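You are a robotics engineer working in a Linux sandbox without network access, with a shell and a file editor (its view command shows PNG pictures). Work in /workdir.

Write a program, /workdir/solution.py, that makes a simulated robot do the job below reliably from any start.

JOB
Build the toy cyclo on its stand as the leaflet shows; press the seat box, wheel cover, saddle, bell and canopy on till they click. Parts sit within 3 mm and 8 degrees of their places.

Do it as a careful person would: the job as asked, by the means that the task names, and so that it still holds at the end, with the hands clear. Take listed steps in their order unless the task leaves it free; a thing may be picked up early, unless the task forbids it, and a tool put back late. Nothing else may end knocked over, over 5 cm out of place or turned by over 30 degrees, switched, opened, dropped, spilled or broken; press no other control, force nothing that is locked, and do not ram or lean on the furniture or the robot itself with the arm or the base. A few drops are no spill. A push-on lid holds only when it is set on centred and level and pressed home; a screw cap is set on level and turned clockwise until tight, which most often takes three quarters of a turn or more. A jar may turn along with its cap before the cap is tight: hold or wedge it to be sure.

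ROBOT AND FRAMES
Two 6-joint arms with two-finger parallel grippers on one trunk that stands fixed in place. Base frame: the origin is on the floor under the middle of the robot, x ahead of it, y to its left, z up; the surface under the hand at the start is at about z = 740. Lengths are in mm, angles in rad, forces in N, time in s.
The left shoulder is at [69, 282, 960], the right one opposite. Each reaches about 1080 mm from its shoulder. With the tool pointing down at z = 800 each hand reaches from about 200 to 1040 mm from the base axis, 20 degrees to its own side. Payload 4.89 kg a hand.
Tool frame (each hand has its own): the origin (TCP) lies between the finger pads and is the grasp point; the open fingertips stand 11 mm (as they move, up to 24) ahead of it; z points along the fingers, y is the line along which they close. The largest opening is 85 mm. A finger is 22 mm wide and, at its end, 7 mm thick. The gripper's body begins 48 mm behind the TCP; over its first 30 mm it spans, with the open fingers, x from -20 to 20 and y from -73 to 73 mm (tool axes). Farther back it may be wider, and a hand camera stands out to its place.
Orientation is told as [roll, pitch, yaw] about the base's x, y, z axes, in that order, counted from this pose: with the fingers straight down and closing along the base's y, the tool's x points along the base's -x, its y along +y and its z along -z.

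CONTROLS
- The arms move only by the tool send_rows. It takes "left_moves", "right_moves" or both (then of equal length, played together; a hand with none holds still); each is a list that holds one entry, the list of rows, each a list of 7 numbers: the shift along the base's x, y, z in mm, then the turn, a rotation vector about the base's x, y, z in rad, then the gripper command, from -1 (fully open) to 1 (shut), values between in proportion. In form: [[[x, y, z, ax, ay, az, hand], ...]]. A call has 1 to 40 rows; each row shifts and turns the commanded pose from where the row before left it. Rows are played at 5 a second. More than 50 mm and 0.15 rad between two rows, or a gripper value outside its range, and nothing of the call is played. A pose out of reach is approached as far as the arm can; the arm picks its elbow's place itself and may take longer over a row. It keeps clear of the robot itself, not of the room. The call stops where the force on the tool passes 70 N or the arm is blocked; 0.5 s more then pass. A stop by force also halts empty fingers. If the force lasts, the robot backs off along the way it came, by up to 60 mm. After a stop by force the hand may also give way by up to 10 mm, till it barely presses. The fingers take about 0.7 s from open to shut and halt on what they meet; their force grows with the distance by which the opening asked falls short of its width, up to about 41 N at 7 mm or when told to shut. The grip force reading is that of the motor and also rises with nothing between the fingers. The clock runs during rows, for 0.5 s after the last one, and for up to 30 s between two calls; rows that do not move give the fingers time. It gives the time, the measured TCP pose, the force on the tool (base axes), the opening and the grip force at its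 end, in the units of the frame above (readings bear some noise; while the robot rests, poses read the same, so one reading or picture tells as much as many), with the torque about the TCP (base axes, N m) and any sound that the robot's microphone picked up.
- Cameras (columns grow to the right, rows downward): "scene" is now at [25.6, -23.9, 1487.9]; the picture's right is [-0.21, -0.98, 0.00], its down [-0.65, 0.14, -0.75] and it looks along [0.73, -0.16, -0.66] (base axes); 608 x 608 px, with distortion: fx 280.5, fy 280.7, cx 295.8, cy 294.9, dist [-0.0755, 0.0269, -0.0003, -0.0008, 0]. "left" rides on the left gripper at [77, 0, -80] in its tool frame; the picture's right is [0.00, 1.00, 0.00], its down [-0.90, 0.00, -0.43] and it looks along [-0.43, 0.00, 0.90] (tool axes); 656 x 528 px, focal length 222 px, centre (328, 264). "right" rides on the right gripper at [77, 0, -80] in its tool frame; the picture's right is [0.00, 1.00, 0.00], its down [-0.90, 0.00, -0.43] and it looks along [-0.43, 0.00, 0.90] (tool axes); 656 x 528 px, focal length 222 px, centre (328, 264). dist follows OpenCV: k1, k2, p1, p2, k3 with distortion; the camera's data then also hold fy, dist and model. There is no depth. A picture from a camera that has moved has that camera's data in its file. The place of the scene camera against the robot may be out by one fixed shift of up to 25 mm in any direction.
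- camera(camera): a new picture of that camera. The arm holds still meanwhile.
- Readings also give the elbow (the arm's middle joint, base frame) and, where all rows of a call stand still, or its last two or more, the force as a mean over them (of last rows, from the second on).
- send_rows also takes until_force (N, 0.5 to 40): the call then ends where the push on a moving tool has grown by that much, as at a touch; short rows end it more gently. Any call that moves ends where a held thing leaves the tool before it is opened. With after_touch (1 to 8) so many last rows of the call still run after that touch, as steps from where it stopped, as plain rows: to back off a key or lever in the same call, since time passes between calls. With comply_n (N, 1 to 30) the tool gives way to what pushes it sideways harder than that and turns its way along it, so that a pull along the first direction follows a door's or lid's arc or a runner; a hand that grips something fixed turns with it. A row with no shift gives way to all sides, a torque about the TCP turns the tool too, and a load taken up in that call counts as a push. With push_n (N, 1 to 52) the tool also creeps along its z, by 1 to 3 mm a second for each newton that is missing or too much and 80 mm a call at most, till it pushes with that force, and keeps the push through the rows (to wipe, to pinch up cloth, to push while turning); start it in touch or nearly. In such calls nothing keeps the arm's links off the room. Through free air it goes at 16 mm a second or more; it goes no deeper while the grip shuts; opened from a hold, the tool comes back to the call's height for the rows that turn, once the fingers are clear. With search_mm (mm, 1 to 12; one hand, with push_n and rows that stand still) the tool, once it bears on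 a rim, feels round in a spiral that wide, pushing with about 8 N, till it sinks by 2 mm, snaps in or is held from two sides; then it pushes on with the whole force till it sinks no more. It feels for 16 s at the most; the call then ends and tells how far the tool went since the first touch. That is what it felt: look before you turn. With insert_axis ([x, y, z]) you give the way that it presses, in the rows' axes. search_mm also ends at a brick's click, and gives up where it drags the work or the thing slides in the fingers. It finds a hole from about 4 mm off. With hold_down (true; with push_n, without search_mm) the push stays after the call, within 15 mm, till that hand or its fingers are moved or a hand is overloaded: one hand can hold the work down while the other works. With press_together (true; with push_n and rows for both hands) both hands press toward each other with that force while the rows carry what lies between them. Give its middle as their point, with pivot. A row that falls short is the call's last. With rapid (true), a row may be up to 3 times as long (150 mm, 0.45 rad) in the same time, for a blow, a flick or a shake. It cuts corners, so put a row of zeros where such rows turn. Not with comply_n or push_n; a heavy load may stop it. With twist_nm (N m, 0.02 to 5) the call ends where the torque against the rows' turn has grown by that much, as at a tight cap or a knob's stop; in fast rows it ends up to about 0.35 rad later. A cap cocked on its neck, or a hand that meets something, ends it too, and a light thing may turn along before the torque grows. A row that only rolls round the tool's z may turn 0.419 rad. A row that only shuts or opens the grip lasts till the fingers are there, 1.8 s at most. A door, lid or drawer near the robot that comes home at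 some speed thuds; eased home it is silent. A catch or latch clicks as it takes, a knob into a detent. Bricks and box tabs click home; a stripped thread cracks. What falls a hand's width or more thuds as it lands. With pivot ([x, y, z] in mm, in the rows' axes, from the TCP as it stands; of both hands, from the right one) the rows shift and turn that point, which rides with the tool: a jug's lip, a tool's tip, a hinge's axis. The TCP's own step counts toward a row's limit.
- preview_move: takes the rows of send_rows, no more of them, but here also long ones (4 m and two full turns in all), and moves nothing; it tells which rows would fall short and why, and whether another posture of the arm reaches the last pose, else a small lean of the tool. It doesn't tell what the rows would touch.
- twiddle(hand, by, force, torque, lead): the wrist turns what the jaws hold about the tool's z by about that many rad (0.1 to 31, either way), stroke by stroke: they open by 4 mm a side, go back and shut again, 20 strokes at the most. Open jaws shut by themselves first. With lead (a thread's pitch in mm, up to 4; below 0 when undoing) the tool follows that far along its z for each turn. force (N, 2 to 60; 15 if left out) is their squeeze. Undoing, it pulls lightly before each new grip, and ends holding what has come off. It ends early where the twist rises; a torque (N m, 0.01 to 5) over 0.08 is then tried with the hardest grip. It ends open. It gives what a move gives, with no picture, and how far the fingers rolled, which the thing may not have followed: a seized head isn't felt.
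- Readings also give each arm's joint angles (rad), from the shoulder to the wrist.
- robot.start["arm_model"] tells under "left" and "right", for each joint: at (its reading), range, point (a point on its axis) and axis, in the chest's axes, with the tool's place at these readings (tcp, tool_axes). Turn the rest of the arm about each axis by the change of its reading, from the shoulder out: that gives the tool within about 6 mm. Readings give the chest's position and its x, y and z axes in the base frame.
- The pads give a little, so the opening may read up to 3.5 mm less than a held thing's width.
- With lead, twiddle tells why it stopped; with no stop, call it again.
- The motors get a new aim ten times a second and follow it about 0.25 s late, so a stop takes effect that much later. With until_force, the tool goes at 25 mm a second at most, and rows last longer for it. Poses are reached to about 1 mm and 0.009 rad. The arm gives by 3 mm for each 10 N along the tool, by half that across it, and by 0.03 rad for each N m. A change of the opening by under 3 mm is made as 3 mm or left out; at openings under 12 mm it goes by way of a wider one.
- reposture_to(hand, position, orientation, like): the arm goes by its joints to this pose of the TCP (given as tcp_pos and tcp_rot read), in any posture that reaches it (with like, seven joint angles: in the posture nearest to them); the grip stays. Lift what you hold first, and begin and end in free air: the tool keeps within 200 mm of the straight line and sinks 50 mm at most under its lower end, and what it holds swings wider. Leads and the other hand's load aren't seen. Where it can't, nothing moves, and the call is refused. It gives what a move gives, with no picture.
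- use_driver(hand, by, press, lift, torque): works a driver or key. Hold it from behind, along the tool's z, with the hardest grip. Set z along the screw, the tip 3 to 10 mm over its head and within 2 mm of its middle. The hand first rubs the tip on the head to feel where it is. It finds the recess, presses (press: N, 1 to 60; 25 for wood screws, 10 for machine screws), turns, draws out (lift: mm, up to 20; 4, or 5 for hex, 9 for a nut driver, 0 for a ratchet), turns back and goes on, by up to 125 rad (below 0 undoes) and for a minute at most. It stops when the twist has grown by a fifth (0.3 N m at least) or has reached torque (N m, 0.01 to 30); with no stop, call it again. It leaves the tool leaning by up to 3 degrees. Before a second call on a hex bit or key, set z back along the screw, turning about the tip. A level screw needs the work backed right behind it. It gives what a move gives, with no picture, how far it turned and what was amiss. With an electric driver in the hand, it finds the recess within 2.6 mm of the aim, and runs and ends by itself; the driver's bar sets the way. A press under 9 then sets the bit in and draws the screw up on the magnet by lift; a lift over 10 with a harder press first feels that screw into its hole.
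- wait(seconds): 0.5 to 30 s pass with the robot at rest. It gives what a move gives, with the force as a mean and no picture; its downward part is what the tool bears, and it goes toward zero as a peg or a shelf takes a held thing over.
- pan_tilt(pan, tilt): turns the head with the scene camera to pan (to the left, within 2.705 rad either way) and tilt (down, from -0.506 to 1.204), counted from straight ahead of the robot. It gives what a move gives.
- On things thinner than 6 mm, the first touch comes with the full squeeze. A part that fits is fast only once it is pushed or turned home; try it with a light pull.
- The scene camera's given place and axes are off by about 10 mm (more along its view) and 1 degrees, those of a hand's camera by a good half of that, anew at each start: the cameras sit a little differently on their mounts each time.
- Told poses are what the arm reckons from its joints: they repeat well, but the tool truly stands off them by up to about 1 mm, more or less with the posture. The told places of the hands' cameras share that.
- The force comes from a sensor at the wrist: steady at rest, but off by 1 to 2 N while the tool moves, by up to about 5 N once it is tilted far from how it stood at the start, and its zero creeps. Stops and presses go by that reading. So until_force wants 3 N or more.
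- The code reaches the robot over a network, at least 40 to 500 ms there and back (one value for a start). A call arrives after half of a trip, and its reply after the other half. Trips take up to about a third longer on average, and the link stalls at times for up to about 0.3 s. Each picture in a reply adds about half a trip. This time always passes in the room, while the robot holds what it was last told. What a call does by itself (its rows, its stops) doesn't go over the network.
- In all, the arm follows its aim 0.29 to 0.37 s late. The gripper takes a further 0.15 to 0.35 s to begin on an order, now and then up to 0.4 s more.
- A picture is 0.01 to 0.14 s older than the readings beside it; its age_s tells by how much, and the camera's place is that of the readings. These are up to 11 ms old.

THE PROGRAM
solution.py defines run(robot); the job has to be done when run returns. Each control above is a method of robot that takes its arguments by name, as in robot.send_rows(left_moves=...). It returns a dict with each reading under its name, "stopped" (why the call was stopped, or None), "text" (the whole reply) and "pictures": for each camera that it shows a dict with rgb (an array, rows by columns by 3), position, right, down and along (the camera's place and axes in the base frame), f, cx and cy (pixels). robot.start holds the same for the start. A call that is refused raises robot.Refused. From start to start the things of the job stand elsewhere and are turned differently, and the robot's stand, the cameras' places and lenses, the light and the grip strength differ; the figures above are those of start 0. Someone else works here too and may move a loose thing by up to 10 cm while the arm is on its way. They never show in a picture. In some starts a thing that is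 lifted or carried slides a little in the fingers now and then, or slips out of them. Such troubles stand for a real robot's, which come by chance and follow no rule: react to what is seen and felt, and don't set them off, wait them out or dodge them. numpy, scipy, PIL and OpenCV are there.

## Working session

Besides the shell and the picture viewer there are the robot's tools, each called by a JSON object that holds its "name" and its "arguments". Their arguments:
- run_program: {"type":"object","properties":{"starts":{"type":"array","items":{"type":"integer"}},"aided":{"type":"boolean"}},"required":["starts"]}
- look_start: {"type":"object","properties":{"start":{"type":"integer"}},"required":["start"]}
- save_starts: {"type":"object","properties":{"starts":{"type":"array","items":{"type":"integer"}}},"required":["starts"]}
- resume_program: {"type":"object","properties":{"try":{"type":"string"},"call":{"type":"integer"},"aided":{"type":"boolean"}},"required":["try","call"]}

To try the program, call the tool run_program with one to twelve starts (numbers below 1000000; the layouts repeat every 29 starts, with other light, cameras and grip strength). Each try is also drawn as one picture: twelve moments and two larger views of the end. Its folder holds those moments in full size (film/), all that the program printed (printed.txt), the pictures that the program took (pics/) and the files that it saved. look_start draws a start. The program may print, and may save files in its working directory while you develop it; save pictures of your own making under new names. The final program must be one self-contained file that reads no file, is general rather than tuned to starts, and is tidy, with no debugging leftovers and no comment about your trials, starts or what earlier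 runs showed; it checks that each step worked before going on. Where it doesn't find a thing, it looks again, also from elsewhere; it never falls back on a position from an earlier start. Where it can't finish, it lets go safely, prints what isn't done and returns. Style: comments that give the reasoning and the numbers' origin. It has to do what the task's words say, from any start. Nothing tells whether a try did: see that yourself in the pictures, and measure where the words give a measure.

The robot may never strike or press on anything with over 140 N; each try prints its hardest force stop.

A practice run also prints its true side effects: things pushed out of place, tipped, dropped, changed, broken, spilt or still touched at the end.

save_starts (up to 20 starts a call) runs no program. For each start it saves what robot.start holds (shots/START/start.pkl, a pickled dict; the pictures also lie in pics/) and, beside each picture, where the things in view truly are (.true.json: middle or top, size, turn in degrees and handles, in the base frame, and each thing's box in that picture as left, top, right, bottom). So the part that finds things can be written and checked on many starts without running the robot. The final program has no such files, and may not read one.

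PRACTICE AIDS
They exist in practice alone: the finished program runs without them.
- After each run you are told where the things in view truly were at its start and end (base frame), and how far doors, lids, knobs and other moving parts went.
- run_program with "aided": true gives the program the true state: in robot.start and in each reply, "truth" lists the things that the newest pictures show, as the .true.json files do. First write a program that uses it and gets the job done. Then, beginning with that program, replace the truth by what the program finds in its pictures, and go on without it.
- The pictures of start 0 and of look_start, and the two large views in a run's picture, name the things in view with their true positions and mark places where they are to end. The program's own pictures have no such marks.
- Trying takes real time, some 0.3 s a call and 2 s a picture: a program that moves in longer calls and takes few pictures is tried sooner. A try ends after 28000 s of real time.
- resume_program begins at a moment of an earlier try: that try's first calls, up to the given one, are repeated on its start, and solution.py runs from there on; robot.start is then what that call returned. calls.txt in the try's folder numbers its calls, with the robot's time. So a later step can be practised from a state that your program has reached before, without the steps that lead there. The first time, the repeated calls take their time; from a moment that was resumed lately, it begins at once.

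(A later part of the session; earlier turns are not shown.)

```bash
cd /workdir && sed -n 1,360p src/h_job.py
```

```text
# ----------------------------------------------------------------------------
# The job
# ----------------------------------------------------------------------------

SURVEY_Z = TABLE_Z + 320  # the fingertips pass 40 mm above the leaflet
# x, y and forward pitch of the survey's pictures; each sees about 480 mm along x and 1000 along y.
SURVEY = {"left": [(520, 100, 0), (760, 100, 0.2), (760, 380, 0.2), (520, 380, 0)],
          "right": [(520, -170, 0), (760, -170, 0.2), (760, -480, 0.2), (520, -480, 0)]}
SURVEY_OFFSETS = ((0, 0), (-60, -50), (40, 50))  # what one survey misses, the next sees from elsewhere
# Plainly coloured things first: what is known can't be mistaken for the next thing.
SEARCH_ORDER = ("leaflet", "loaded rack", "frame", "wheel cover", "seat pad", "canopy", "handlebar",
                "backrest", "seat box", "saddle", "footrest", "bell")
MOUNT_SHIFT, MOUNT_TURN = (4, 4, 8), 0.012  # how far a hand camera may sit from its told place
REGRASP_COST = 1.5  # as bad as a tilt of 35 degrees
ENTRY = PEG_HEIGHT + 3  # a part this far above its place is just clear of the pegs
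LANDING = 9.2  # this far above its place rests a part that has missed its pegs or its grooves
CLICK_TRAVEL = 0.8  # a push fit rests about this far above its place till it clicks
PUSHES = (8, 12, 16, 22, 30, 40, 52)  # N; push fits take 5 to 45
HOLD_POINT = (-22, 0, 27.8)  # on the seat box, in front of its square peg
FORK_WIDTH = 39.8  # of the frame's rear
BACKREST_TOE = np.array([22.1, 0, 44])  # the foot's front edge, over which the canopy's weight tips it
ATTEMPTS = 16  # steps for one part; one that has fallen on its back takes four


class Load:
    """The part in a hand."""

    def __init__(self, name, hop, T):
        self.name, self.hop, self.arm = name, hop, hop.arm
        # The pads centre the part and turn it square to them; it keeps only its place in their plane.
        off = inv(self.arm.tool) @ T @ hop.grasp.tool
        self.settled = pose(off[:3, 3] * (1, 0, 1), rot(rotvec(off) * Y)) @ inv(hop.grasp.tool)
        self.grip = self.settled  # its pose in the tool's axes: as last measured, and as it lay before that
        self.has_slid = False
        self.recognised = True

    @property
    def pose(self):
        return self.arm.tool @ self.grip

    def move(self, T, **options):
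        return self.arm.move(T @ inv(self.grip), **options)

    def correct_height(self, by):
        """One picture tells little of a slide along its line of sight; a height that was felt tells the rest."""
        sight = apply(self.grip, SHAPES[self.name].middle) - CAMERA_IN_TOOL
        self.grip = self.settled = shifted(self.grip, sight * by / min(self.arm.tool[2, :3] @ sight, -0.5 * norm(sight)))


class Job:
    def __init__(self, robot):
        self.sounds = []  # heard during the present step
        self.arms = [Arm(robot, side, self.sounds) for side in ("left", "right")]
        self.poses = {}  # of all that is known
        self.table = None  # the sides of an area that surely is table
        self.load = None
        self.placed = []  # the parts that sit in their places
        self.clicked = []
        self.presses = dict.fromkeys(CLICKING, 0)
        self.sagging = None  # the canopy's pose while it hangs forward
        self.lost = {}  # parts that have strayed: where each was last, and whether it has fallen
        self.reachable = {}  # the poses at which loose parts were last checked for being hemmed in
        self.handicap = dict.fromkeys(PLACES, 0.0)  # extra costs of the grasps that have failed

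    def other(self, arm):
        return self.arms[arm is self.arms[0]]

    def nearest_arm(self, T):
        return min(self.arms, key=lambda arm: gap(arm.tool, T)[0])

    def without(self, name):
        return {other: T for other, T in self.poses.items() if other != name}

    def room(self, without=None):
        return Room(self.without(without))

    def place(self, name):
        return self.poses["stand"] @ pose(CYCLO_ON_STAND + PLACES[name])

    def in_rack(self, name):
        return name in IN_RACK and offset(name, self.poses[name], self.poses["rack"] @ IN_RACK[name])[0] < 8

    def freedom(self, name, shift):
        """How a thing may differ from its pose; one in the rack can slide and turn on its axle."""
        T = self.poses[name]
        if name in self.placed:
            return Freedom([name], 1.5, 0.03, pose(apply(T, SHAPES[name].middle)))
        if self.in_rack(name):
            return Freedom([name], (0.7, 2, 0.7), (0.01, 0.05, 0.02), T)
        return loose_freedom(name, T, shift)

    # ---- Moving ------------------------------------------------------------

    def travel(self, arm, goal):
        load = self.load if self.load and self.load.arm is arm else None
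        way = self.room(load and load.name).way(arm, goal, self.other(arm), load and (SHAPES[load.name], load.grip))
        if way is None:
            raise Trouble(f"no free way for the {arm.side} arm")
        if load:  # at half speed, so that a part that slips out doesn't fly or roll far
            way = [T for A, B in itertools.pairwise([arm.tool] + way) for T in (between(A, B, 0.5), B)]
        arm.follow(way)

    def park(self, arm):
        home = pose((400, arm.outside * 490, SURVEY_Z), TOOL_DOWN)
        if gap(arm.tool, home)[0] > 20:
            self.travel(arm, home)

    def look_at(self, arm, point, distance, yaw):
        """A picture of a point, from straight above if the arm reaches there, else from nearer the shoulder."""
        outward = unit((point - arm.base) * (1, 1, 0))
        room = self.room()
        for pitch, more in itertools.product((0, 0.25, 0.5, 0.75), (0, 60)):
            axes = rot(pitch * np.cross(outward, Z)) @ rot(yaw * Z) @ TOOL_DOWN
            T = pose(point + axes @ (40, 0, -distance - more), axes)  # aslant, so that the sides show too
            if arm.joints(T) is not None and room.way(arm, T, self.other(arm)):
                self.travel(arm, T)
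                return [arm.look()]
        return []

    def look_round(self, point, distance, yaws):
        """Pictures of a point from several sides, by the nearer hand."""
        arm = min(self.arms, key=lambda a: norm(a.base - point))
        self.park(self.other(arm))
        arm.set_opening(FULL_OPENING)
        return [view for yaw in yaws for view in self.look_at(arm, point, distance, yaw)]

    # ---- Looking -----------------------------------------------------------

    def survey(self, by):
        """Pictures of the whole table, taken above all that can stand on it."""
        views = []
        for arm in self.arms[::-1]:
            arm.move(pose((460, arm.outside * 490, SURVEY_Z), TOOL_DOWN))
        for arm in self.arms:
            for x, y, pitch in SURVEY[arm.side]:
                arm.move(pose((x + by[0], y + by[1], SURVEY_Z), rot(-pitch * Y) @ TOOL_DOWN))
                views.append(arm.look())
        return views

    def canvases(self, views):
        return [Canvas(view, self.poses) for view in views]

    def calibrate(self, views, names, reaches):
        """Fits the cameras' mounts together with the named things."""
        for view in views:
            view.mount = next(arm.mount for arm in self.arms if arm.side == view.side)
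        mounts = [Freedom([view for view in views if view.side == arm.side], MOUNT_SHIFT, MOUNT_TURN) for arm in self.arms]
        self.poses.update(fit(views, {name: self.poses[name] for name in names},
                              mounts + [self.freedom(name, 8) for name in names], reaches)[0])
        for arm, mount in zip(self.arms, mounts):
            arm.mount = arm.mount @ mount.motion

    def recognise(self, canvases, name, fallen=False):
        """Searches pictures for a thing, first in the ways in which it is likely to lie; tells whether it was found."""
        rests, expected = resting_poses(name), []
        if name not in PLACES:
            trials = [(rests[:1], False)] * 2  # the search is a random one
        elif fallen:  # it may even have fallen into place
            trials = [(rests, True)]
            expected = [self.place(name)] + ([self.poses["rack"] @ IN_RACK[name]] if name in IN_RACK else [])
        else:  # only the saddle is laid out on its side
            trials = [(rests[:1], False), (rests, False)][name == "saddle":]
        for sides, tumbled in trials:
            seen = find(canvases, name, self.without(name), sides, tumbled, expected)
            if seen and seen.plausible:
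                if name == "loaded rack":
                    self.poses.update({"rack": seen.pose} | {part: seen.pose @ T for part, T in IN_RACK.items()})
                else:
                    self.poses[name] = seen.pose
                return True
        return False

    def take_stock(self):
        """Finds everything, and measures how the hand cameras truly sit."""
        missing = list(SEARCH_ORDER)
        for by in SURVEY_OFFSETS:
            views = self.survey(by)
            if "stand" not in self.poses:
                # The stand is large enough to be found before the cameras are calibrated.
                seen = find(self.canvases(views), "stand", {}, resting_poses("stand")[:1])
                if not seen:
                    continue
                self.poses["stand"] = seen.pose
                self.calibrate(views, ["stand"], (14, 9, 5, 3))
            canvases = self.canvases(views)
            if not self.recognise(canvases, "stand"):
                del self.poses["stand"]
                continue
            missing = [name for name in missing if not self.recognise(canvases, name)]
            if not missing:
                break
        if not {"stand", "leaflet", "rack"} <= set(self.poses):
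            raise Trouble("the stand, the rack or the leaflet isn't to be seen")
        self.table = ConvexHull(self.room().points[:, :2]).equations
        # Only pictures with the hand turned tell a shifted camera from a shifted table.
        middle = apply(self.poses["stand"], SHAPES["stand"].middle)
        for arm in self.arms[::-1]:
            self.park(self.other(arm))
            for yaw in (1.5, -1.5):
                views += self.look_at(arm, middle, 130, yaw)
        self.calibrate(views, [name for name in self.poses if name != "leaflet"], (10, 6, 3, 2))

    def lose(self, name, fallen):
        self.lost[name] = apply(self.poses.pop(name), SHAPES[name].middle), fallen
        if name in self.placed:
            self.placed.remove(name)

    def take_roll(self, canvases, names, fallen):
        """Counts as lost those of the named parts that show neither their borders nor their paints; gives them."""
        views = [canvas.view for canvas in canvases]
        support = fit(views, self.poses, [self.freedom(name, 2.5) for name in names], (6, 4, 2))[1] if names else {}
        doubted = [name for name in names if support[name].share < 0.33 and support[name].borders > 30]
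        gone = [name for name in doubted
                if sighting(canvases, name, self.without(name), self.poses[name], self.freedom(name, 2.5)).paint_share < 0.25]
        for name in gone:
            self.lose(name, fallen)
        return gone

    def near(self, point, reach):
        return [name for name in PLACES if name in self.poses and norm(self.poses[name][:3, 3] - point) < reach]

    def seek(self, name):
        """Looks for a part that isn't where it was: round that place, then all over the table."""
        last, fallen = self.lost.get(name, (None, False))
        if last is not None:
            spot = np.r_[last[:2], TABLE_Z + 20]
            canvases = self.canvases(self.look_round(spot, 190, (1.4, 0, -1.4)))
            if canvases and self.recognise(canvases, name, fallen):
                del self.lost[name]
                if fallen:  # it may have knocked others over
                    self.take_roll(canvases, [other for other in self.near(spot, 200) if other != name], True)
                return
        for by in SURVEY_OFFSETS:
            for arm in self.arms:
                self.park(arm)
                arm.set_opening(FULL_OPENING)
            if self.recognise(self.canvases(self.survey(by)), name, fallen or by != (0, 0)):
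                self.lost.pop(name, None)
                return
        raise Trouble(f"the {name} isn't to be seen")

    def review(self, view, name):
        """Checks in a close picture that a part and its neighbours lie as planned; someone may have moved one."""
        canvases, planned, known = self.canvases([view]), self.poses[name], self.without(name)
        if self.in_rack(name):
            seen = sighting(canvases, name, known, planned, self.freedom(name, 2.5))
        elif stands(name, planned):
            seen = find(canvases, name, known, resting_poses(name)[:1], False, [planned])
        else:
            seen = find(canvases, name, known, resting_poses(name), True, [planned])
        distance, angle = offset(name, seen.pose, planned)
        if seen.paint_share + seen.support.share > 0.6:
            self.poses[name] = most_alike(name, seen.pose, planned)
        if self.poses[name] is planned or distance > 15 or angle > 0.6:  # one picture may not tell its ends apart
            self.lose(name, not stands(name, planned))
            raise Trouble(f"the {name} isn't where it was")
        neighbours = [other for other in self.near(view.camera[:3, 3], 330) if other != name and other not in self.placed]
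        if gone := self.take_roll(canvases, neighbours, False):
            raise Trouble(f"not where it was: {', '.join(gone)}")
        if distance > 3 or angle > 0.1:
            raise Trouble(f"the {name} lies otherwise than planned")

    def sight(self, view, name, T, freedom, reaches):
        """Fits a part together with the cyclo so far. Gives its pose, how its base seems shifted, and its support.

        That shift holds the arm's own error of up to 1 mm, which so drops out, and the parts' play on their pegs.
        """
        base, built = SITS_ON[name], [other for other in self.placed if other != name]
        here = pose(self.place(name)[:3, 3])
        freedoms = [freedom, Freedom(["stand"] + built, 1.0, 0.002, here),
                    Freedom(built, (0.5, 0.5, 0), (0, 0, 0.004), here)]
        if base in ("handlebar", "backrest"):
            freedoms.append(Freedom([base], (0.5, 0.5, 0), (0, 0, 0.02), here))
        poses, support = fit([view], {**self.poses, name: T}, freedoms, reaches)
        return poses[name], poses[base] @ inv(self.poses[base]), support[name]

    def measure_grip(self):
        """Measures how the part lies in the fingers, where it may have slid; gives its base's seeming shift."""
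        load, view = self.load, self.load.arm.look()
        tool = load.arm.tool

        def supposing(T, spread):
            sliding = Freedom([load.name], (spread, 0.5, spread), (0.01, 0.02 * spread, 0.01), tool)
            return self.sight(view, load.name, T, sliding, (8, 5, 3, 2) if spread > 1 else (5, 3, 2))

        T, shift, support = still = supposing(tool @ load.settled, 0.7)
        if support.share < 0.8:
            canvas = Canvas(view, self.without(load.name))
            canvas.explain(self.without(load.name))
            guesses = [tool @ load.settled, *search_between_pads(canvas, load.name, tool @ load.settled, tool)]
            slid = max((supposing(guess, 3) for guess in guesses), key=lambda fitted: fitted[2].evidence)
            T, shift, support = slid if slid[2].evidence > support.evidence + 3 + 0.05 * support.borders else still
        load.grip, load.recognised = inv(tool) @ T, support.share > 0.3 or support.borders < 15
        if T is not still[0]:
            load.has_slid |= offset(load.name, load.grip, load.settled)[0] > 2
            load.settled = load.grip
        return shift

    def check_seat(self, view, name):
        """Makes sure that a part that was let go sits in its place."""
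        place = self.poses[name]
        toe = apply(self.poses["stand"], CYCLO_ON_STAND + BACKREST_TOE)
        guesses = [turned(place, -sag * DEG * place[:3, 1], toe) for sag in ((0, 3, 6) if name == "canopy" else (0,))]
        resting = [Freedom([name], 2, 0.04, pose(apply(T, SHAPES[name].middle))) for T in guesses]
        T, shift, support = max((self.sight(view, name, *guess, (6, 4, 2)) for guess in zip(guesses, resting)),
                                key=lambda fitted: fitted[2].evidence)
        distance, angle = offset(name, T, shift @ place)
        if name == "canopy" and support.share > 0.5 and distance < 14:
            forward = (apply(shift @ place, SHAPES[name].middle) - apply(T, SHAPES[name].middle)) @ place[:3, 0]
            self.sagging = T if forward > 2.5 else None
        elif distance > 4 or angle > 7 * DEG or "thud" in self.sounds:
            self.lose(name, True)
        else:
            self.take_roll(self.canvases([view]), [name], True)
        if name not in self.placed:
            raise Trouble(f"the {name} doesn't sit in its place")

    # ---- Planning ----------------------------------------------------------

    def free_spots(self, name, room):
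        """Three places for setting a part down: roomy, near, and apart from each other."""
        grid = np.mgrid[380:800:25, -400:400:25].reshape(2, -1).T
        grid = grid[(grid @ self.table[:, :2].T + self.table[:, 2]).max(1) < -SHAPES[name].radius / 2]
        free = np.minimum(cKDTree(room.points[:, :2]).query(grid)[0] - SHAPES[name].radius, 70)
        score = free - 0.05 * norm(grid - self.poses[name][:2, 3]) - 0.05 * norm(grid - (550, 0))
        spots = []
        for k in np.argsort(-score):
            if free[k] > 12 and len(spots) < 3 and all(norm(grid[k] - spot) > 150 for spot in spots):
                spots.append(grid[k])
        return spots

    def hemmed_in(self):
        """A loose part that will be much harder to reach once the parts before it are on the cyclo, or None."""
        later = dict(self.poses)
        for name in PLACES:
            T = later.pop(name, None)
            if T is not None and name not in self.placed and name not in IN_RACK and self.reachable.get(name) is not T:
                self.reachable[name] = T
                then = Room(later).best_hop(self.arms, name, T, [T], False, 0)
                if not then or then.cost > 4:
                    if self.room(without=name).best_hop(self.arms, name, T, [T], False, 0, then.cost - 3 if then else np.inf):
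                        return name
            later[name] = self.place(name)
        return None

    def plan(self, name, aside):
        """The next carry of a part: straight to its place if a good grasp serves both ends, unless it is to go aside."""
        room, start = self.room(without=name), self.poses[name]
        goals = [self.place(name) @ same for same in SAME_AFTER[name]]
        spots, rests = self.free_spots(name, room), resting_poses(name)

        def best_hop(start, ends, worst=np.inf):
            return room.best_hop(self.arms, name, start, ends, ends is goals, self.handicap[name], worst)

        def on_spots(rest):
            return [pose((*spot, 0), rot(k * np.pi / 4 * Z)) @ rest for spot in spots for k in range(8)]

        def by_way_of_standing(start, worst=np.inf):
```

```bash
cd /workdir && sed -n 360,720p src/h_job.py
```

```text
        def by_way_of_standing(start, worst=np.inf):
            """A carry that stands the part upright, from where it can be put on; wheels go into their rack."""
            if name in IN_RACK:
                ends = [self.poses["rack"] @ IN_RACK[name] @ same @ pose(axes=rot(k * np.pi / 6 * Y))
                        for same in SAME_AFTER[name] for k in range(12)]
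            else:
                ends = on_spots(rests[0])
            while ends and (hop := best_hop(start, ends, worst - 1.2)):
                if best_hop(hop.end.part, goals, worst - hop.cost):
                    return hop
                ends = [end for end in ends if end is not hop.end.part]
            return None

        if name in ROUND and not stands(name, start) and not self.in_rack(name):
            # How it is spun doesn't matter, so it counts as being as near to upright as can be.
            axis = ROUND[name]
            start = self.poses[name] = most_alike(name, start, pose(axes=swing_onto(axis, start[:3, :3] @ axis)))
        direct = None if aside else best_hop(start, goals)
        if direct and self.in_rack(name):
            return direct
        if hop := by_way_of_standing(start, direct.cost - REGRASP_COST if direct else np.inf) or direct:
            return hop
        # Hemmed in or upside down: first into the open, on the side that it lies on if that will do.
        for rest in sorted(rests, key=lambda rest: -rest[2, :3] @ start[2, :3]):
            for end in on_spots(rest):
                if (hop := best_hop(start, [end])) and by_way_of_standing(end):
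                    return hop
        self.lose(name, True)  # perhaps it was seen wrongly
        raise Trouble(f"no grasp reaches the {name}")

    # ---- Handling ----------------------------------------------------------

    def approach(self, hop):
        """Brings the open hand over a part; gives a picture of it."""
        arm, tool = hop.arm, hop.start.part @ hop.grasp.tool
        self.park(self.other(arm))
        if hop.start.opening < arm.opening - 3:
            arm.set_opening(hop.start.opening)
        self.travel(arm, shifted(tool, LOOK_BACK * way_out(tool)))
        arm.set_opening(hop.start.opening)
        return arm.look()

    def grasp(self, name, hop, T):
        """Goes down round the part at T, has a last look from there, and shuts the fingers."""
        arm, tool = hop.arm, T @ hop.grasp.tool
        arm.move(shifted(tool, 50 * way_out(tool)))
        try:
            if arm.move(tool, step=5, until_force=5):
                raise Trouble(f"the fingers met something on their way to the {name}")
            if name not in self.placed:
                fitted, support = fit([arm.look()], self.poses, [self.freedom(name, 1.5)], (5, 3, 2))
                if support[name].share > 0.33:
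                    T = most_alike(name, fitted[name], T)
                if gap(arm.tool, T @ hop.grasp.tool)[0] > 0.8:
                    arm.move(T @ hop.grasp.tool)
            arm.set_opening(0)
            if not -3.5 < arm.opening - hop.grasp.width < 2:
                raise Trouble(f"the fingers closed to {arm.opening:.0f} mm, not {hop.grasp.width:.0f}, on the {name}")
        except Trouble:
            self.back_out(arm, hop.start.opening)
            raise
        self.load = Load(name, hop, T)

    def back_out(self, arm, opening):
        arm.set_opening(opening)
        arm.move(shifted(arm.tool, LOOK_BACK * way_out(arm.tool)), step=15)

    def let_go(self, opening, T):
        load, self.load = self.load, None
        self.poses[load.name] = T
        self.back_out(load.arm, opening)

    def carry_over(self, goal):
        """Lifts the held part clear and carries it over a goal; gives its height there."""
        load, room = self.load, self.room(without=self.load.name)
        load.move(shifted(load.pose, room.rise(load.name, load.pose) * Z), step=12)
        height = room.rise(load.name, goal)
        self.travel(load.arm, shifted(goal, height * Z) @ inv(load.grip))
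        return height

    def set_down(self, stop):
        self.carry_over(stop.part)
        self.measure_grip()
        self.load.move(shifted(stop.part, 10 * Z), step=8, until_force=5)
        self.load.move(shifted(stop.part, -1.5 * Z), step=1, until_force=3)
        self.let_go(stop.opening, stop.part)

    def line_up(self, place, height):
        """Brings the held part just over its pegs; gives its place as this arm sees it."""
        load = self.load
        for _ in range(4):
            seen = self.measure_grip() @ place
            if not load.recognised:
                raise Trouble(f"the {load.name} isn't recognised in the fingers")
            distance, angle = gap(load.pose, shifted(seen, height * Z))
            load.move(shifted(seen, height * Z))
            entry = ENTRY + 3 * load.has_slid
            if height != entry:
                height = entry
                load.move(shifted(seen, height * Z), step=6, until_force=5)
            elif distance < 1.5 and angle < 1.5 * DEG:
                break
        return seen

    def lower(self, seen):
        """Lowers the held part onto its pegs; tells whether it went on."""
        load = self.load
        for force in (4, 6):  # the first touch may be a peg's chamfer
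            load.move(shifted(seen, CLICK_TRAVEL * (load.name in CLICKING) * Z), step=1.5, until_force=force)
            above = (load.pose - seen)[2, 3]
            if above < 3:
                break
        else:
            if load.has_slid:
                load.correct_height(LANDING - above)
            return False
        if load.name == "bell" and load.has_slid:  # it is too small to be measured surely; only its click is proof
            self.push(load.arm, 22)
            return "snap" in self.sounds
        return True

    def put_on(self, stop):
        """Puts the held part in its place; if it lands on top of its pegs, tries a little aside."""
        name, arm = self.load.name, self.load.arm
        height = self.carry_over(stop.part)
        for aside in ((0, 0), (0, 0), (1.2, 0), (-1.2, 0), (0, 1.2), (0, -1.2)):
            seen = self.line_up(shifted(stop.part, (*aside, 0)), height)
            if self.lower(seen):
                break
            height = ENTRY + 6
            self.load.move(shifted(seen, height * Z), step=6)
        else:
            raise Trouble(f"the {name} doesn't go onto its pegs")
        if name == "canopy":  # let go, it would tip forward; the grip bears 30 N along the pads
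            self.push(arm, 30)
            self.wedge_backrest(seen)
        self.placed.append(name)
        self.let_go(stop.opening, stop.part)
        self.check_seat(arm.look(), name)
        if name == "single wheel":
            self.centre_wheel(arm)

    def centre_wheel(self, arm):
        """Pinches the fork at the single wheel's axle, which is just as long as the fork is wide.

        A millimetre off centre, the wheel's hub lies under the cover's foot, and the cover pops off again.
        """
        axle = self.place("single wheel")
        tool = min((axle @ pose((0, 0, fingertip(FORK_WIDTH) - 5), rot(yaw * Z) @ TOOL_DOWN) for yaw in (0, np.pi)),
                   key=lambda T: gap(T, arm.tool)[1])
        arm.set_opening(FORK_WIDTH + 16)
        self.travel(arm, shifted(tool, LOOK_BACK * Z))
        if not arm.move(tool, step=5, until_force=5):
            arm.set_opening(FORK_WIDTH - 3)
        self.back_out(arm, FORK_WIDTH + 16)

    def wedge_backrest(self, seen):
        """Twists the held canopy, so that the backrest's foot wedges between its two pegs.

        Left loose, the backrest tips forward under the canopy's weight, by the 4 degrees that its
        play allows, and that puts the canopy 6 mm out. The play takes up 1 degree of the twist,
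        and the arm's give the rest.
        """
        self.load.arm.send(np.zeros((4, 6)), push_n=4)
        T = turned(seen, -3 * DEG * Z, apply(seen, CLICKING["canopy"]))
        self.load.move(shifted(T, -0.6 * seen[:3, 0] + (self.load.pose - seen)[2, 3] * Z))

    def right_canopy(self):
        place = self.poses["canopy"]
        hop = self.room(without="canopy").best_hop(self.arms, "canopy", place, [place], True, 0)
        if not hop:
            raise Trouble("no grasp reaches the canopy")
        self.check_seat(self.approach(hop), "canopy")
        if self.sagging is not None:
            self.grasp("canopy", hop, self.sagging)
            try:
                seen = self.measure_grip() @ place
                self.load.move(seen, step=2)
                self.wedge_backrest(seen)
            finally:
                self.let_go(hop.end.opening, place)
            self.check_seat(hop.arm.look(), "canopy")

    def has_snapped(self):
        return self.sounds[-1:] == ["snap"]

    def push(self, arm, most):
        """Raises the push step by step till the click."""
        for force in PUSHES:
            if force <= most and not self.has_snapped():
                arm.send(np.zeros((4, 6)), push_n=force)

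    def touch(self, arm, name, point):
        """Sets the shut fingertips on a point of a part, their narrow side along the cyclo."""
        axes = [self.poses["stand"][:3, :3] @ rot(yaw * Z) @ TOOL_DOWN for yaw in (np.pi / 2, -np.pi / 2)]
        tool = pose(apply(self.place(name), point) + fingertip(0) * Z, min(axes, key=lambda a: a[0, 0]))
        arm.set_opening(0)
        self.travel(arm, shifted(tool, 25 * Z))
        arm.move(shifted(tool, 12 * Z))
        if not arm.move(shifted(tool, -4 * Z), step=1.5, until_force=3) or (arm.tool - tool)[2, 3] > 6:
            self.lose(name, True)
            raise Trouble(f"the {name} isn't felt at its height")

    def press_home(self, name):
        """Presses a part with the fingertips till it clicks; if it has popped off again, with all force."""
        arm = self.nearest_arm(self.place(name))
        pressing = []
        try:
            if name == "wheel cover":
                # It lies 56 mm behind the stand's rear post, so a push on it would lever the frame's front up.
                holder = min(self.arms, key=lambda a: a.outside * self.poses["stand"][1, 0])
                arm = self.other(holder)
                pressing.append(holder)
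                self.touch(holder, "seat box", HOLD_POINT)
                holder.send(np.zeros((5, 6)), push_n=25, hold_down=True)
            else:
                self.park(self.other(arm))
            pressing.append(arm)
            self.touch(arm, name, CLICKING[name])
            self.push(arm, max(PUSHES))
            if self.presses[name]:
                arm.send(np.zeros((4, 6)), push_n=max(PUSHES))
            self.presses[name] += 1
        finally:
            for one in reversed(pressing):
                one.move(shifted(one.tool, 60 * Z), step=12)
        if "snap" not in self.sounds or name == "canopy":
            arm.set_opening(FULL_OPENING)
            self.check_seat(arm.look(), name)
        if not self.has_snapped():
            raise Trouble(f"the {name} isn't fast")

    def take_off(self, name):
        """Lays a part aside that won't get fast, for a fresh start."""
        self.presses[name] = 0
        self.placed.remove(name)
        self.carry(name, aside=True)
        if name == "wheel cover":
            self.centre_wheel(self.nearest_arm(self.place(name)))

    def carry(self, name, aside=False):
        """One carry of a part toward its place."""
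        self.clicked = [other for other in self.clicked if other != name]
        hop = self.plan(name, aside)
        self.review(self.approach(hop), name)
        try:
            self.grasp(name, hop, self.poses[name])
            self.put_on(hop.end) if hop.final else self.set_down(hop.end)
        except Trouble:
            tools = np.array([grasp.tool[:3, :3] for grasp in grasps(name)])
            self.handicap[name] += 0.7 * ((tools * hop.grasp.tool[:3, :3]).sum((1, 2)) > 2.8)  # within 25 degrees
            raise

    def empty_hand(self):
        """After a trouble: a part that is still held goes back to where it came from."""
        load, arm = self.load, self.load.arm
        arm.send(np.zeros((3, 6)))
        if arm.opening > load.hop.grasp.width - 4:
            self.set_down(load.hop.start)
        else:
            self.poses[load.name], self.load = load.pose, None
            self.lose(load.name, True)
            arm.move(shifted(arm.tool, LOOK_BACK * way_out(arm.tool)), step=15)

    # ---- The whole ---------------------------------------------------------

    def undone(self):
        return [name for name in PLACES if name not in self.placed or name in CLICKING and name not in self.clicked
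                or name == "canopy" and self.sagging is not None]

    def advance(self, name):
        """The next step for a part."""
        if self.load:
            self.empty_hand()
        elif self.lost or name not in self.poses:
            self.seek(next(iter(self.lost), name))
        elif name not in self.placed:
            distance, angle = offset(name, self.poses[name], self.place(name))
            if distance < 2.5 and angle < 4 * DEG:
                self.poses[name] = self.place(name)
                self.placed.append(name)
            elif early := self.hemmed_in():
                self.carry(early, aside=True)
            else:
                self.carry(name)
        elif name in self.clicked:
            self.right_canopy()
        elif self.presses[name] < 3:
            self.press_home(name)
        else:
            self.take_off(name)

    def book_sounds(self, name):
        """A snap has fastened the part in hand; a pop has freed the last one that was fastened."""
        for sound in self.sounds:
            if sound == "pop":
                del self.clicked[-1:]
            elif sound == "snap" and name in CLICKING and name not in self.clicked:
                self.clicked.append(name)
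        self.sounds.clear()

    def inspect(self):
        """A last look at the whole cyclo from both sides."""
        views = self.look_round(apply(self.place("frame"), (70, 0, 60)), 150, (0, 3))
        if views:
            self.check_seat(views[0], "canopy")
            self.take_roll(self.canvases(views), [name for name in PLACES if name != "canopy"], True)

    def build(self):
        self.take_stock()
        steps = dict.fromkeys(PLACES, 0)
        while undone := self.undone():
            name = undone[0]
            steps[name] += 1
            if steps[name] > ATTEMPTS:
                raise Trouble(f"gave up on the {name}")
            try:
                try:
                    self.advance(name)
                finally:
                    self.book_sounds(name)
                if not self.undone():
                    self.inspect()
            except Trouble as trouble:
                print(f"{name}: {trouble}")

    def withdraw(self):
        """Sets down what is still held and takes both hands clear."""
        for step in [self.empty_hand] * bool(self.load) + [functools.partial(self.park, arm) for arm in self.arms]:
            try:
                step()
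            except Trouble as trouble:
                print(trouble)


def run(robot):
    job = Job(robot)
    try:
        job.build()
    except Trouble as trouble:
        print(trouble)
    if job.table is not None:
        job.withdraw()
    print(f"Not done: {', '.join(job.undone())}." if job.undone() else "The cyclo is built.")
```

```bash
cd /workdir && cat src/f_arm.py src/z_dev.py; cat cov.py tv.py t17.py
```

```text
# ----------------------------------------------------------------------------
# Arms
# ----------------------------------------------------------------------------

CAMERA_IN_TOOL = np.array([77.0, 0.0, -80.0])
FULL_OPENING = 85.0
LINK_RADIUS = 62.0


def fingertip(opening):
    """How far the tips stand ahead of the TCP: 11 to 24 mm, swung on links of 57 mm."""
    return 11 + 0.935 * (np.sqrt(57.15 ** 2 - (opening / 2 - 4.9) ** 2) - 43.05)


@functools.cache
def hand_solids(opening, with_body=True):
    """The gripper in the tool's axes; its own camera sees only the fingers and the palm."""
    half, tip, share = opening / 2, fingertip(opening), opening / FULL_OPENING
    knuckle_y, knuckle_z = 55 + 8 * share, -67 - 21 * share
    links = np.array([(half + 0.5, tip - 38), (half + 13, tip - 37), (half + 30, tip - 44), (half + 33, tip - 50),
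                      (knuckle_y + 7, knuckle_z), (knuckle_y, knuckle_z - 8), (30, -97), (6, -80)])
    links = links[ConvexHull(links).vertices]
    solids = [prism([(21, -48), (40, -80), (38, -100), (-38, -100), (-40, -80), (-21, -48)], 0, -22, 22, "hand")]
    for side in (1, -1):
        solids += [box(-11, 11, side * half, side * (half + 7), tip - 38, tip, "hand"),
                   box(-8, 8, side * (half + 7), side * (half + 12.5), tip - 40, tip - 6, "hand"),
                   prism(links * (side, 1), 0, -19.5, 19.5, "hand")]
    if with_body:  # wrist, camera and the connector opposite it
        solids += [rod(2, 0, 0, 41, -210, -92, "hand", sides=10), box(38, 101, -16, 16, -126, -78, "hand"),
                   box(-63, -30, -18, 18, -122, -80, "hand")]
    return solids


def line(A, B, step=40.0):
    """Poses on the straight way from A to B, one for each row; a row may turn by 0.15 rad."""
    distance, angle = gap(A, B)
    count = int(max(distance / step, angle / 0.13)) + 1
    return [between(A, B, k / count) for k in range(1, count + 1)]


@functools.cache
def hand_in_view(opening):
    """What the hand hides from its camera, with a millimetre to spare."""
    solids = []
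    for s in hand_solids(opening, False):
        grown = s.corners + np.sign(s.corners - s.middle) * (1.0, 0.5, 1.0)
        solids.append(Solid(*np.split(grown, 2), "hand"))
    return Shape(solids, step=10)


class Trouble(Exception):
    """A step didn't work."""


class Arm:
    """One arm: its readings, its kinematics and plain moves."""

    def __init__(self, robot, side, sounds):
        self.robot, self.side, self.sounds = robot, side, sounds
        model = robot.start["arm_model"][side]
        point, axis = np.array(model["point"]), np.array(model["axis"])
        flat = np.eye(3) - np.outer(axis[1], axis[1])
        wrist = point[5] + axis[5] * ((point[6] - point[5]) @ axis[5])
        self.base = point[0] + robot.start["chest position"]
        self.outside = np.sign(self.base[1])
        self.sense = np.sign(axis[0][2])  # the left arm mirrors the right
        self.upper, self.fore = norm((point[3] - point[1]) @ flat), norm((point[4] - point[3]) @ flat)
        self.link, self.offset = norm((wrist - point[4]) @ flat), (wrist - point[0]) @ axis[1]
        self.tool_length = norm(model["tcp"] - wrist)
        # Stay clear of the joints' stops, and of a stretched elbow or wrist, where the arm is unsteady.
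        self.limits = np.delete(model["range"], 2, 0) + (0.08, -0.08)
        self.limits[2, 0], self.limits[4] = 0.35, (0.5, np.pi - 0.5)
        self.mount = np.eye(4)
        self.grip = -1.0
        self.read(robot.start)

    def listen(self, reply):
        self.sounds += re.findall("snap|pop|thud", str(reply.get("heard")).replace("click", "snap"))
        return reply

    def read(self, reply):
        turn = Rotation.from_euler("xyz", reply[f"{self.side}_tcp_rot"]).as_matrix()
        self.tool = pose(reply[f"{self.side}_tcp_pos"], turn @ TOOL_DOWN)
        self.opening = reply[f"{self.side}_grip_width"]
        return self.listen(reply)

    def joints(self, T, slack=0.0):
        """The joint angles (elbow up) for a pose of the tool; None if out of reach."""
        ahead = T[:3, 2]
        wrist = T[:3, 3] - self.tool_length * ahead - self.base
        span = np.hypot(wrist[0], wrist[1])
        if span < abs(self.offset) + 60:
            return None
        pan = np.arctan2(wrist[1], wrist[0]) - np.arcsin(self.offset / span)
        outward, sideways = rot(pan * Z).T[:2]
        link = unit(np.cross(ahead, sideways))
        r, z = (wrist - self.link * link) @ np.c_[outward, Z]
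        cosine = (r * r + z * z - self.upper ** 2 - self.fore ** 2) / (2 * self.upper * self.fore)
        if abs(cosine) >= 1:
            return None
        elbow = np.arccos(cosine)
        shoulder = np.arctan2(r, z) - np.arctan2(self.fore * np.sin(elbow), self.upper + self.fore * cosine)
        roll = np.arctan2(link @ T[:3, 1], -link @ T[:3, 0])
        q = np.array([self.sense * pan, shoulder, elbow, shoulder + elbow + np.arctan2(link[2], link @ outward),
                      np.arccos(np.clip(self.sense * ahead @ sideways, -1, 1)), self.sense * roll])
        return q if (q > self.limits[:, 0] - slack).all() and (q < self.limits[:, 1] + slack).all() else None

    def posture(self, q):
        """The tool's pose at joint angles q, and the corners of the arm's line from shoulder to wrist."""
        pan = rot(self.sense * q[0] * Z)
        bent = pan @ rot((q[1] + q[2] - q[3]) * Y)
        aside = self.offset * pan[:, 1]
        links = [aside, self.upper * pan @ rot(q[1] * Y) @ Z, -aside, self.fore * pan @ rot((q[1] + q[2]) * Y) @ Z,
                 aside, self.link * bent[:, 0]]
        corners = self.base + np.cumsum(links, axis=0)
        axes = bent @ rot(self.sense * (np.pi / 2 - q[4]) * X) @ TOOL_DOWN @ rot(self.sense * q[5] * Z)
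        return pose(corners[-1] + self.tool_length * axes[:, 2], axes), corners

    def spine(self, T):
        """Points along the arm as far as the hand's root; the links lie within LINK_RADIUS of them."""
        q = self.joints(T, slack=0.4)
        if q is None:
            return None
        corners = np.vstack([self.posture(q)[1], apply(T, -170 * Z)])
        return np.vstack([np.linspace(a, b, int(norm(b - a) / 45) + 2) for a, b in itertools.pairwise(corners)])

    def swing(self, A, B):
        """Poses from A to B with all joints turning evenly, which keeps them within their ranges."""
        a, b = self.joints(A, slack=0.4), self.joints(B, slack=0.4)
        coarse = [self.posture(q)[0] for q in np.linspace(a, b, 9)]
        count = int(8 * max(max(np.divide(gap(*pair), (42, 0.13))) for pair in itertools.pairwise(coarse))) + 1
        return [self.posture(q)[0] for q in np.linspace(a, b, count + 1)[1:]]

    def send(self, rows, **options):
        """Plays rows; tells whether they ended at the touch that was asked for."""
        rows = [[*map(float, row), self.grip] for row in rows]
        try:
            stopped = self.read(self.robot.send_rows(**{f"{self.side}_moves": [rows]}, **options))["stopped"]
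        except self.robot.Refused as refusal:
            raise Trouble(str(refusal)) from refusal
        if stopped and ("until_force" not in options or "left the tool" in stopped):
            raise Trouble(stopped)
        return bool(stopped)

    def follow(self, poses, **options):
        rows = [np.r_[B[:3, 3] - A[:3, 3], rotvec(B[:3, :3] @ A[:3, :3].T)]
                for A, B in itertools.pairwise([self.tool] + poses)]
        return any(self.send(rows[first:first + 40], **options) for first in range(0, len(rows), 40))

    def move(self, T, step=40.0, **options):
        return self.follow(line(self.tool, T, step), **options)

    def set_opening(self, opening):
        self.grip = float(np.clip(1 - 2 * opening / FULL_OPENING, -1, 1))
        self.send(np.zeros((2, 6)))

    def look(self):
        view = View(self.listen(self.robot.camera(camera=self.side))["pictures"][self.side], self.side)
        view.mount, view.hand = self.mount, [(hand_in_view(round(self.opening)), self.tool)]
        return view


# ---- dev hooks (not part of the final program) ----
import pickle, time, traceback
np.set_printoptions(precision=2, suppress=True, linewidth=170)
def _show(T): return f"{np.round(T[:3,3],1)} {np.round(Rotation.from_matrix(T[:3,:3]).as_euler('xyz',degrees=True),1)}"
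class _Spy:
    def __init__(s, robot): s.r, s.start, s.n, s.truth, s.last, s.Refused, s.t, s.aim = robot, robot.start, globals().get('CALL0', 0), {}, None, robot.Refused, 0, {}
    def __getattr__(s, k):
        def call(**a):
            d = getattr(s.r, k)(**a); s.n += 1
            for t in d.get('truth', []): s.truth[t['name']] = t
            if 'heard' in d: print('   HEARD', s.n, d['heard'], a.get('push_n', ''))
            if k == 'send_rows':
                side = 'left' if 'left_moves' in a else 'right'; rows = np.array(a[side + '_moves'][0]); p = np.array(d[side + '_tcp_pos'])
                with open('track.txt', 'a') as f: print(s.n, side, int(bool(d['stopped'])), int('push_n' in a), *rows[:, :3].sum(0).round(3), *p, *d[side + '_contact_force'], d[side + '_grip_width'], file=f)
            if k == 'camera': s.last = d['pictures'][a['camera']]
            else:
                s.t = d['time_s']
                if d['stopped'] and ('until_force' not in a or 'as was asked' not in d['stopped']): print('   STOP', s.n, d['stopped'][:100], _job.load and _show(_job.load.pose))
            return d
        return call
_spy = None; _job = None
def _wrap(cls, k, after):
    f = getattr(cls, k)
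    def g(self, *a, **kw):
        t = time.time(); r = f(self, *a, **kw); after(self, a, r, time.time() - t); return r
    setattr(cls, k, g)
def _looked(arm, a, view, t):
    view.n = _spy.n
    pickle.dump(dict(side=arm.side, tool=arm.tool, opening=arm.opening, mount=arm.mount, poses=dict(_job.poses), built=list(_job.placed), truth=dict(_spy.truth),
                     held=_job.load and (_job.load.name, _job.load.grip), pic={k: v for k, v in _spy.last.items() if k != 'rgb'}), open(f'look{_spy.n:03d}.pkl', 'wb'))
_wrap(Arm, 'look', _looked)
def _planned(j, a, h, t):
    tl = lambda s: round(np.degrees(np.arccos(-(s.part @ h.grasp.tool)[2, 2])))
    print(f"[{_spy.n}] {a[0]}: {h.arm.side} {'FINAL' if h.final else 'via '+_show(h.end.part)} w={h.grasp.width} open {h.start.opening:.0f}/{h.end.opening:.0f} tilt {tl(h.start)}/{tl(h.end)} cost {h.cost:.1f} at {h.start.part[:2,3].round()} ({t:.1f}s)")
_wrap(Job, 'plan', _planned)
_sight = Job.sight; _fits = []
def _s(j, *a):
    r = _sight(j, *a); _fits.append(r); return r
Job.sight = _s
_measure = Job.measure_grip
def _m(j):
    _fits.clear(); l = j.load; g0, s0 = l.grip, l.settled; r = _measure(j); m = SHAPES[l.name].middle; p = j.place(l.name)[:3, 3]
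    d = apply(l.grip, m) - apply(g0, m); a = rotvec(l.grip @ inv(g0)) / DEG
    if s0 is not l.settled or norm(d) > 1.5 or norm(a) > 1.5 or _fits[0][2].share < 0.45:
        print(f"   [{_spy.n}] {'SLID' if s0 is not l.settled else 'grip'} {d} {a} shift {apply(r, p) - p} sup", ' '.join(f"{f[2].share:.2f}/{f[2].evidence:.0f}" for f in _fits), f"of {_fits[0][2].borders:.0f}")
    return r
Job.measure_grip = _m
_check = Job.check_seat
def _c(j, view, name):
    _fits.clear(); place = j.poses[name]
    try: _check(j, view, name)
    finally:
        T, shift, s = max(_fits, key=lambda f: f[2].evidence); off = inv(shift @ place) @ T; d, a = offset(name, T, shift @ place)
        if d > 1.5 or a > 2.5 * DEG or s.share < 0.45 or name == 'canopy': print(f"   [{view.n}] seat {name} {apply(off, SHAPES[name].middle) - SHAPES[name].middle} {rotvec(off) / DEG} sup {s.share:.2f}/{s.borders:.0f}")
Job.check_seat = _c
_lmove = Load.move
def _lm(l, T, **o):
    r = _lmove(l, T, **o)
    if r and o.get('until_force') != 3: print(f"   [{_spy.n}] touch {o['until_force']} N at {(l.pose - T)[:3, 3]}")
    return r
Load.move = _lm
_wrap(Job, 'calibrate', lambda j, a, r, t: len(a[1]) > 1 and print('   mounts', [_show(x.mount) for x in j.arms], 'stand', _show(j.poses['stand'])))
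_find = find
def find(c, name, known, rests, tumbled=False, expected=()):
    t = time.time(); r = _find(c, name, known, rests, tumbled, expected)
    moved = r and len(expected) == 1 and offset(name, r.pose, expected[0])
    if not r or (name != 'stand' and (not r.plausible or r.support.share < 0.45 or (_job.table is not None and (len(c) > 1 or moved[0] > 2 or moved[1] > 0.05)))):
        print(f"   [{_spy.n}] find {name} ({len(c)} views, {len(rests)}{'t' * tumbled}, {time.time() - t:.0f}s)", r and f"area {r.paint_share:.2f} edges {r.support.share:.2f}/{r.support.borders:.0f} {_show(r.pose)} mid {apply(r.pose, SHAPES[name].middle).round()}",
              {k: v for k, v in _spy.truth.get({'frame': 'cyclo frame'}.get(name, name), {}).items() if k in ('centre', 'tilt', 'yaw')})
    return r
_advance = Job.advance
_KEYS = ('poses', 'table', 'placed', 'clicked', 'sagging', 'lost', 'handicap', 'presses')
def _adv(j, name):
    if not j.load: pickle.dump(dict({k: getattr(j, k) for k in _KEYS}, arms=[(a.mount, a.grip) for a in j.arms], n=_spy.n), open(f'state{_spy.n:03d}.pkl', 'wb'))
    return _advance(j, name)
Job.advance = _adv
_init = Job.__init__
def _new(self, robot):
    global _job
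    _job = self; _init(self, robot)
    if st := globals().get('RESUME'):
        for k in _KEYS:
            if k in st: setattr(self, k, st[k])
        self.clicked = [n for n in PLACES if n in self.clicked]
        for a, (m, g) in zip(self.arms, st['arms']): a.mount, a.grip = m, g
        self.take_stock = lambda: None
Job.__init__ = _new
_run = run
def run(robot):
    global _spy
    _spy = _Spy(robot); t = time.time()
    try: _run(_spy)
    except Exception: traceback.print_exc(file=__import__('sys').stdout)
    out = []
    for n in PLACES:
        if (q := _spy.truth.get({'frame': 'cyclo frame'}.get(n, n))) and 'stand' in _job.poses:
            e = np.array(q['centre']) - apply(_job.place(n), SHAPES[n].middle)
            if norm(e) > 1.6 or q['tilt'] > 2 and n not in IN_RACK: out.append(f"{n} {e.round(1)} tilt {q['tilt']}")
    print(f'calls {_spy.n} sim {_spy.t:.0f}s real {time.time() - t:.0f}s off:', out)
# cov.py mode seeds... : planning coverage. modes: nominal (layouts), drop (random falls), move
from tv import *
L=pickle.load(open('layouts.pkl','rb')); START=pickle.load(open('shots/3/start.pkl','rb'))
def E(p,e): return pose(p,Rotation.from_euler('xyz',e,degrees=True).as_matrix())
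def layout(s):
    te=dict(L[s%29]); P=truth_poses(te); w=P['single wheel'][:2,3]
    P['stand']=yawpose(round((w[0]-60)/50)*50+20,round((w[1]-275)/50)*50+22,740,-90)
    if 'leaflet' not in P: P['leaflet']=pose((P['stand'][0,3]+280,P['stand'][1,3]-100,740))
    t=te['saddle']; T=E((0,0,0),(90,-10,t['yaw'])); T=shifted(T,np.r_[t['centre'][:2],0]-apply(T,SHAPES['saddle'].middle)); P['saddle']=shifted(T,(740-apply(T,SHAPES['saddle'].corners)[:,2].min())*Z)
    r=R(); r.start=START; j=Job(r); j.poses=P; j.table=ConvexHull(j.room().points[:,:2]).equations
    return j
tl=lambda s,h: round(np.degrees(np.arccos(-(s.part @ h.grasp.tool)[2, 2])))
def finish(j,m,early=True):
    out=[]
    for _ in range(8):
        t=time.time(); e=early and j.hemmed_in(); n=e or m; T=j.poses[n]
        try: h=j.plan(n,bool(e))
        except Trouble: j.poses[n]=T; return out+[f'FAIL {n}'],False
        out.append(f"{n[:8]} {h.arm.side[0]}{' ASIDE' if e else '' if h.final else ' VIA'} w{h.grasp.width:.0f} t{tl(h.start,h)}/{tl(h.end,h)} c{h.cost:.1f} {time.time()-t:.0f}s")
        j.poses[n]=h.end.part
        if h.final: j.placed.append(m); return out,True
    return out+['LOOP'],False
def dropped(seed,upright=False,part=None):
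    g=np.random.default_rng(seed); j=layout(seed); names=list(PLACES); k=names.index(part) if part else int(g.integers(len(names))); m=names[k]
    for n in names[:k]: j.poses[n]=j.place(n); j.placed.append(n)
    a,b=apply(j.poses[m],SHAPES[m].middle),apply(j.place(m),SHAPES[m].middle); known=j.without(m); rests=resting_poses(m)
    if m in IN_RACK: rests=rests[1:] if m=='single wheel' else rests
    for _ in range(500):
        T=E((0,0,0),(0,0,g.uniform(0,360)))@rests[0 if upright else g.integers(len(rests))]
        c=a+(b-a)*(0 if upright else g.uniform(0,1)**2)+g.normal(0,40,3); T=shifted(T,c*(1,1,0))
        for up in (0,)+(() if upright else (12.1,)):
            U=shifted(T,up*Z); pts=apply(U,SHAPES[m].points)
            if up and not (SHAPES['stand'].solids[0].depth(apply(inv(known['stand']),[np.r_[c[:2],746]]))[0]<-3): continue
            if min(clearance(SHAPES[n].solids,V,pts) for n,V in known.items())>(8 if upright else 0.05) and pts[:,0].max()<apply(known['leaflet'],SHAPES['leaflet'].corners)[:,0].min():
                j.poses[m]=U; return j,m
    return None,m
if __name__=='__main__':
    mode=sys.argv[1]; seeds=range(*eval(sys.argv[2]))
    for s in seeds:
        if mode=='nominal':
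            j=layout(s); rep=[]
            for m in PLACES:
                out,ok=finish(j,m)
                rep+=[o for o in out if not ok or len(out)>1 and m!='saddle' or float(o.split(' c')[-1].split()[0])>(2.5 if 'VIA' not in o else 8)]
                if not ok: j.poses[m]=j.place(m); j.placed.append(m)
            print(s,' | '.join(rep),flush=True)
        else:
            j,m=dropped(s,mode=='move',os.environ.get('P'))
            if j is None: continue
            T=j.poses[m]; out,ok=finish(j,m,False)
            print(s,'ok ' if ok else 'BAD',m,T[2,:3].round(1),'z%.0f'%(apply(T,SHAPES[m].corners)[:,2].min()-740),' | '.join(o[len(m[:8]):] for o in out),flush=True)
# top view of a state: tv.py run call [part]
from dev import *
class R: pass
def job(run,n):
    r=R(); r.start=pickle.load(open('shots/3/start.pkl','rb')); j=Job(r)
    st=pickle.load(open(glob.glob(f'runs/{run}*')[0]+f'/state{n:03d}.pkl','rb'))
    for k in ('poses','table','placed','clicked','sagging','lost','handicap','presses'): setattr(j,k,st[k])
    return j
def top(P,centre,half=160,size=560,hands=()):
    im=np.full((size,size,3),235,'u1'); s=size/(2*half)
    px=lambda p:np.c_[size/2-(p[:,1]-centre[1])*s,size/2-(p[:,0]-centre[0])*s].astype(np.int32)
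    items=[(apply(T,so.corners),so.paint) for n,T in P.items() for so in SHAPES[n].solids]
    for c,paint in sorted(items,key=lambda c:c[0][:,2].max()):
        t=TINTS[PAINT[paint]]; b=np.exp(t[0])*200; col=np.clip([b*np.exp(-t[1]/3-2*t[2]/3),b*np.exp(-t[1]/3+t[2]/3),b*np.exp(2*t[1]/3+t[2]/3)],0,255)
        h=cv2.convexHull(px(c)); cv2.fillConvexPoly(im,h,col.tolist()); cv2.polylines(im,[h],True,(60,60,60))
    for T,op in hands:
        for so in hand_solids(round(op),False): cv2.polylines(im,[cv2.convexHull(px(apply(T,so.corners)))],True,(255,0,255))
    return im
if __name__=='__main__':
    ims=[]
    for a in sys.argv[1:]:
        run,n,part=a.split(','); j=job(run,int(n)); ims.append(top(j.poses,apply(j.poses[part],SHAPES[part].middle)))
    cv2.imwrite('v/a.png',tile(ims,3))
from tv import *
def E(p,e): return pose(p,Rotation.from_euler('xyz',e,degrees=True).as_matrix())
cases=[('020_start62',277,'handlebar',E([826.7,-197.5,750.2],[-132,89.4,-96.2])),('020_start68',198,'saddle',E([631.2,-234.4,752.4],[89.8,-11,-173.4])),('020_start67',203,'footrest',E([769.5,-303.3,740],[0.3,0.5,-109.4]))]
if __name__=='__main__':
    ims=[]
    for run,n,part,T in cases:
        j=job(run,n); j.poses[part]=T; j.lost={}; hands=[]
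        t=time.time()
        try:
            h=j.plan(part,False); hands=[(h.start.part@h.grasp.tool,h.start.opening)]; print(part,h.arm.side,h.final,h.grasp.width,h.cost,time.time()-t)
        except Trouble as e: print(e,time.time()-t)
        j.poses[part]=T
        ims.append(top(j.poses,apply(T,SHAPES[part].middle),hands=hands))
    cv2.imwrite('v/a.png',tile(ims,3))
```

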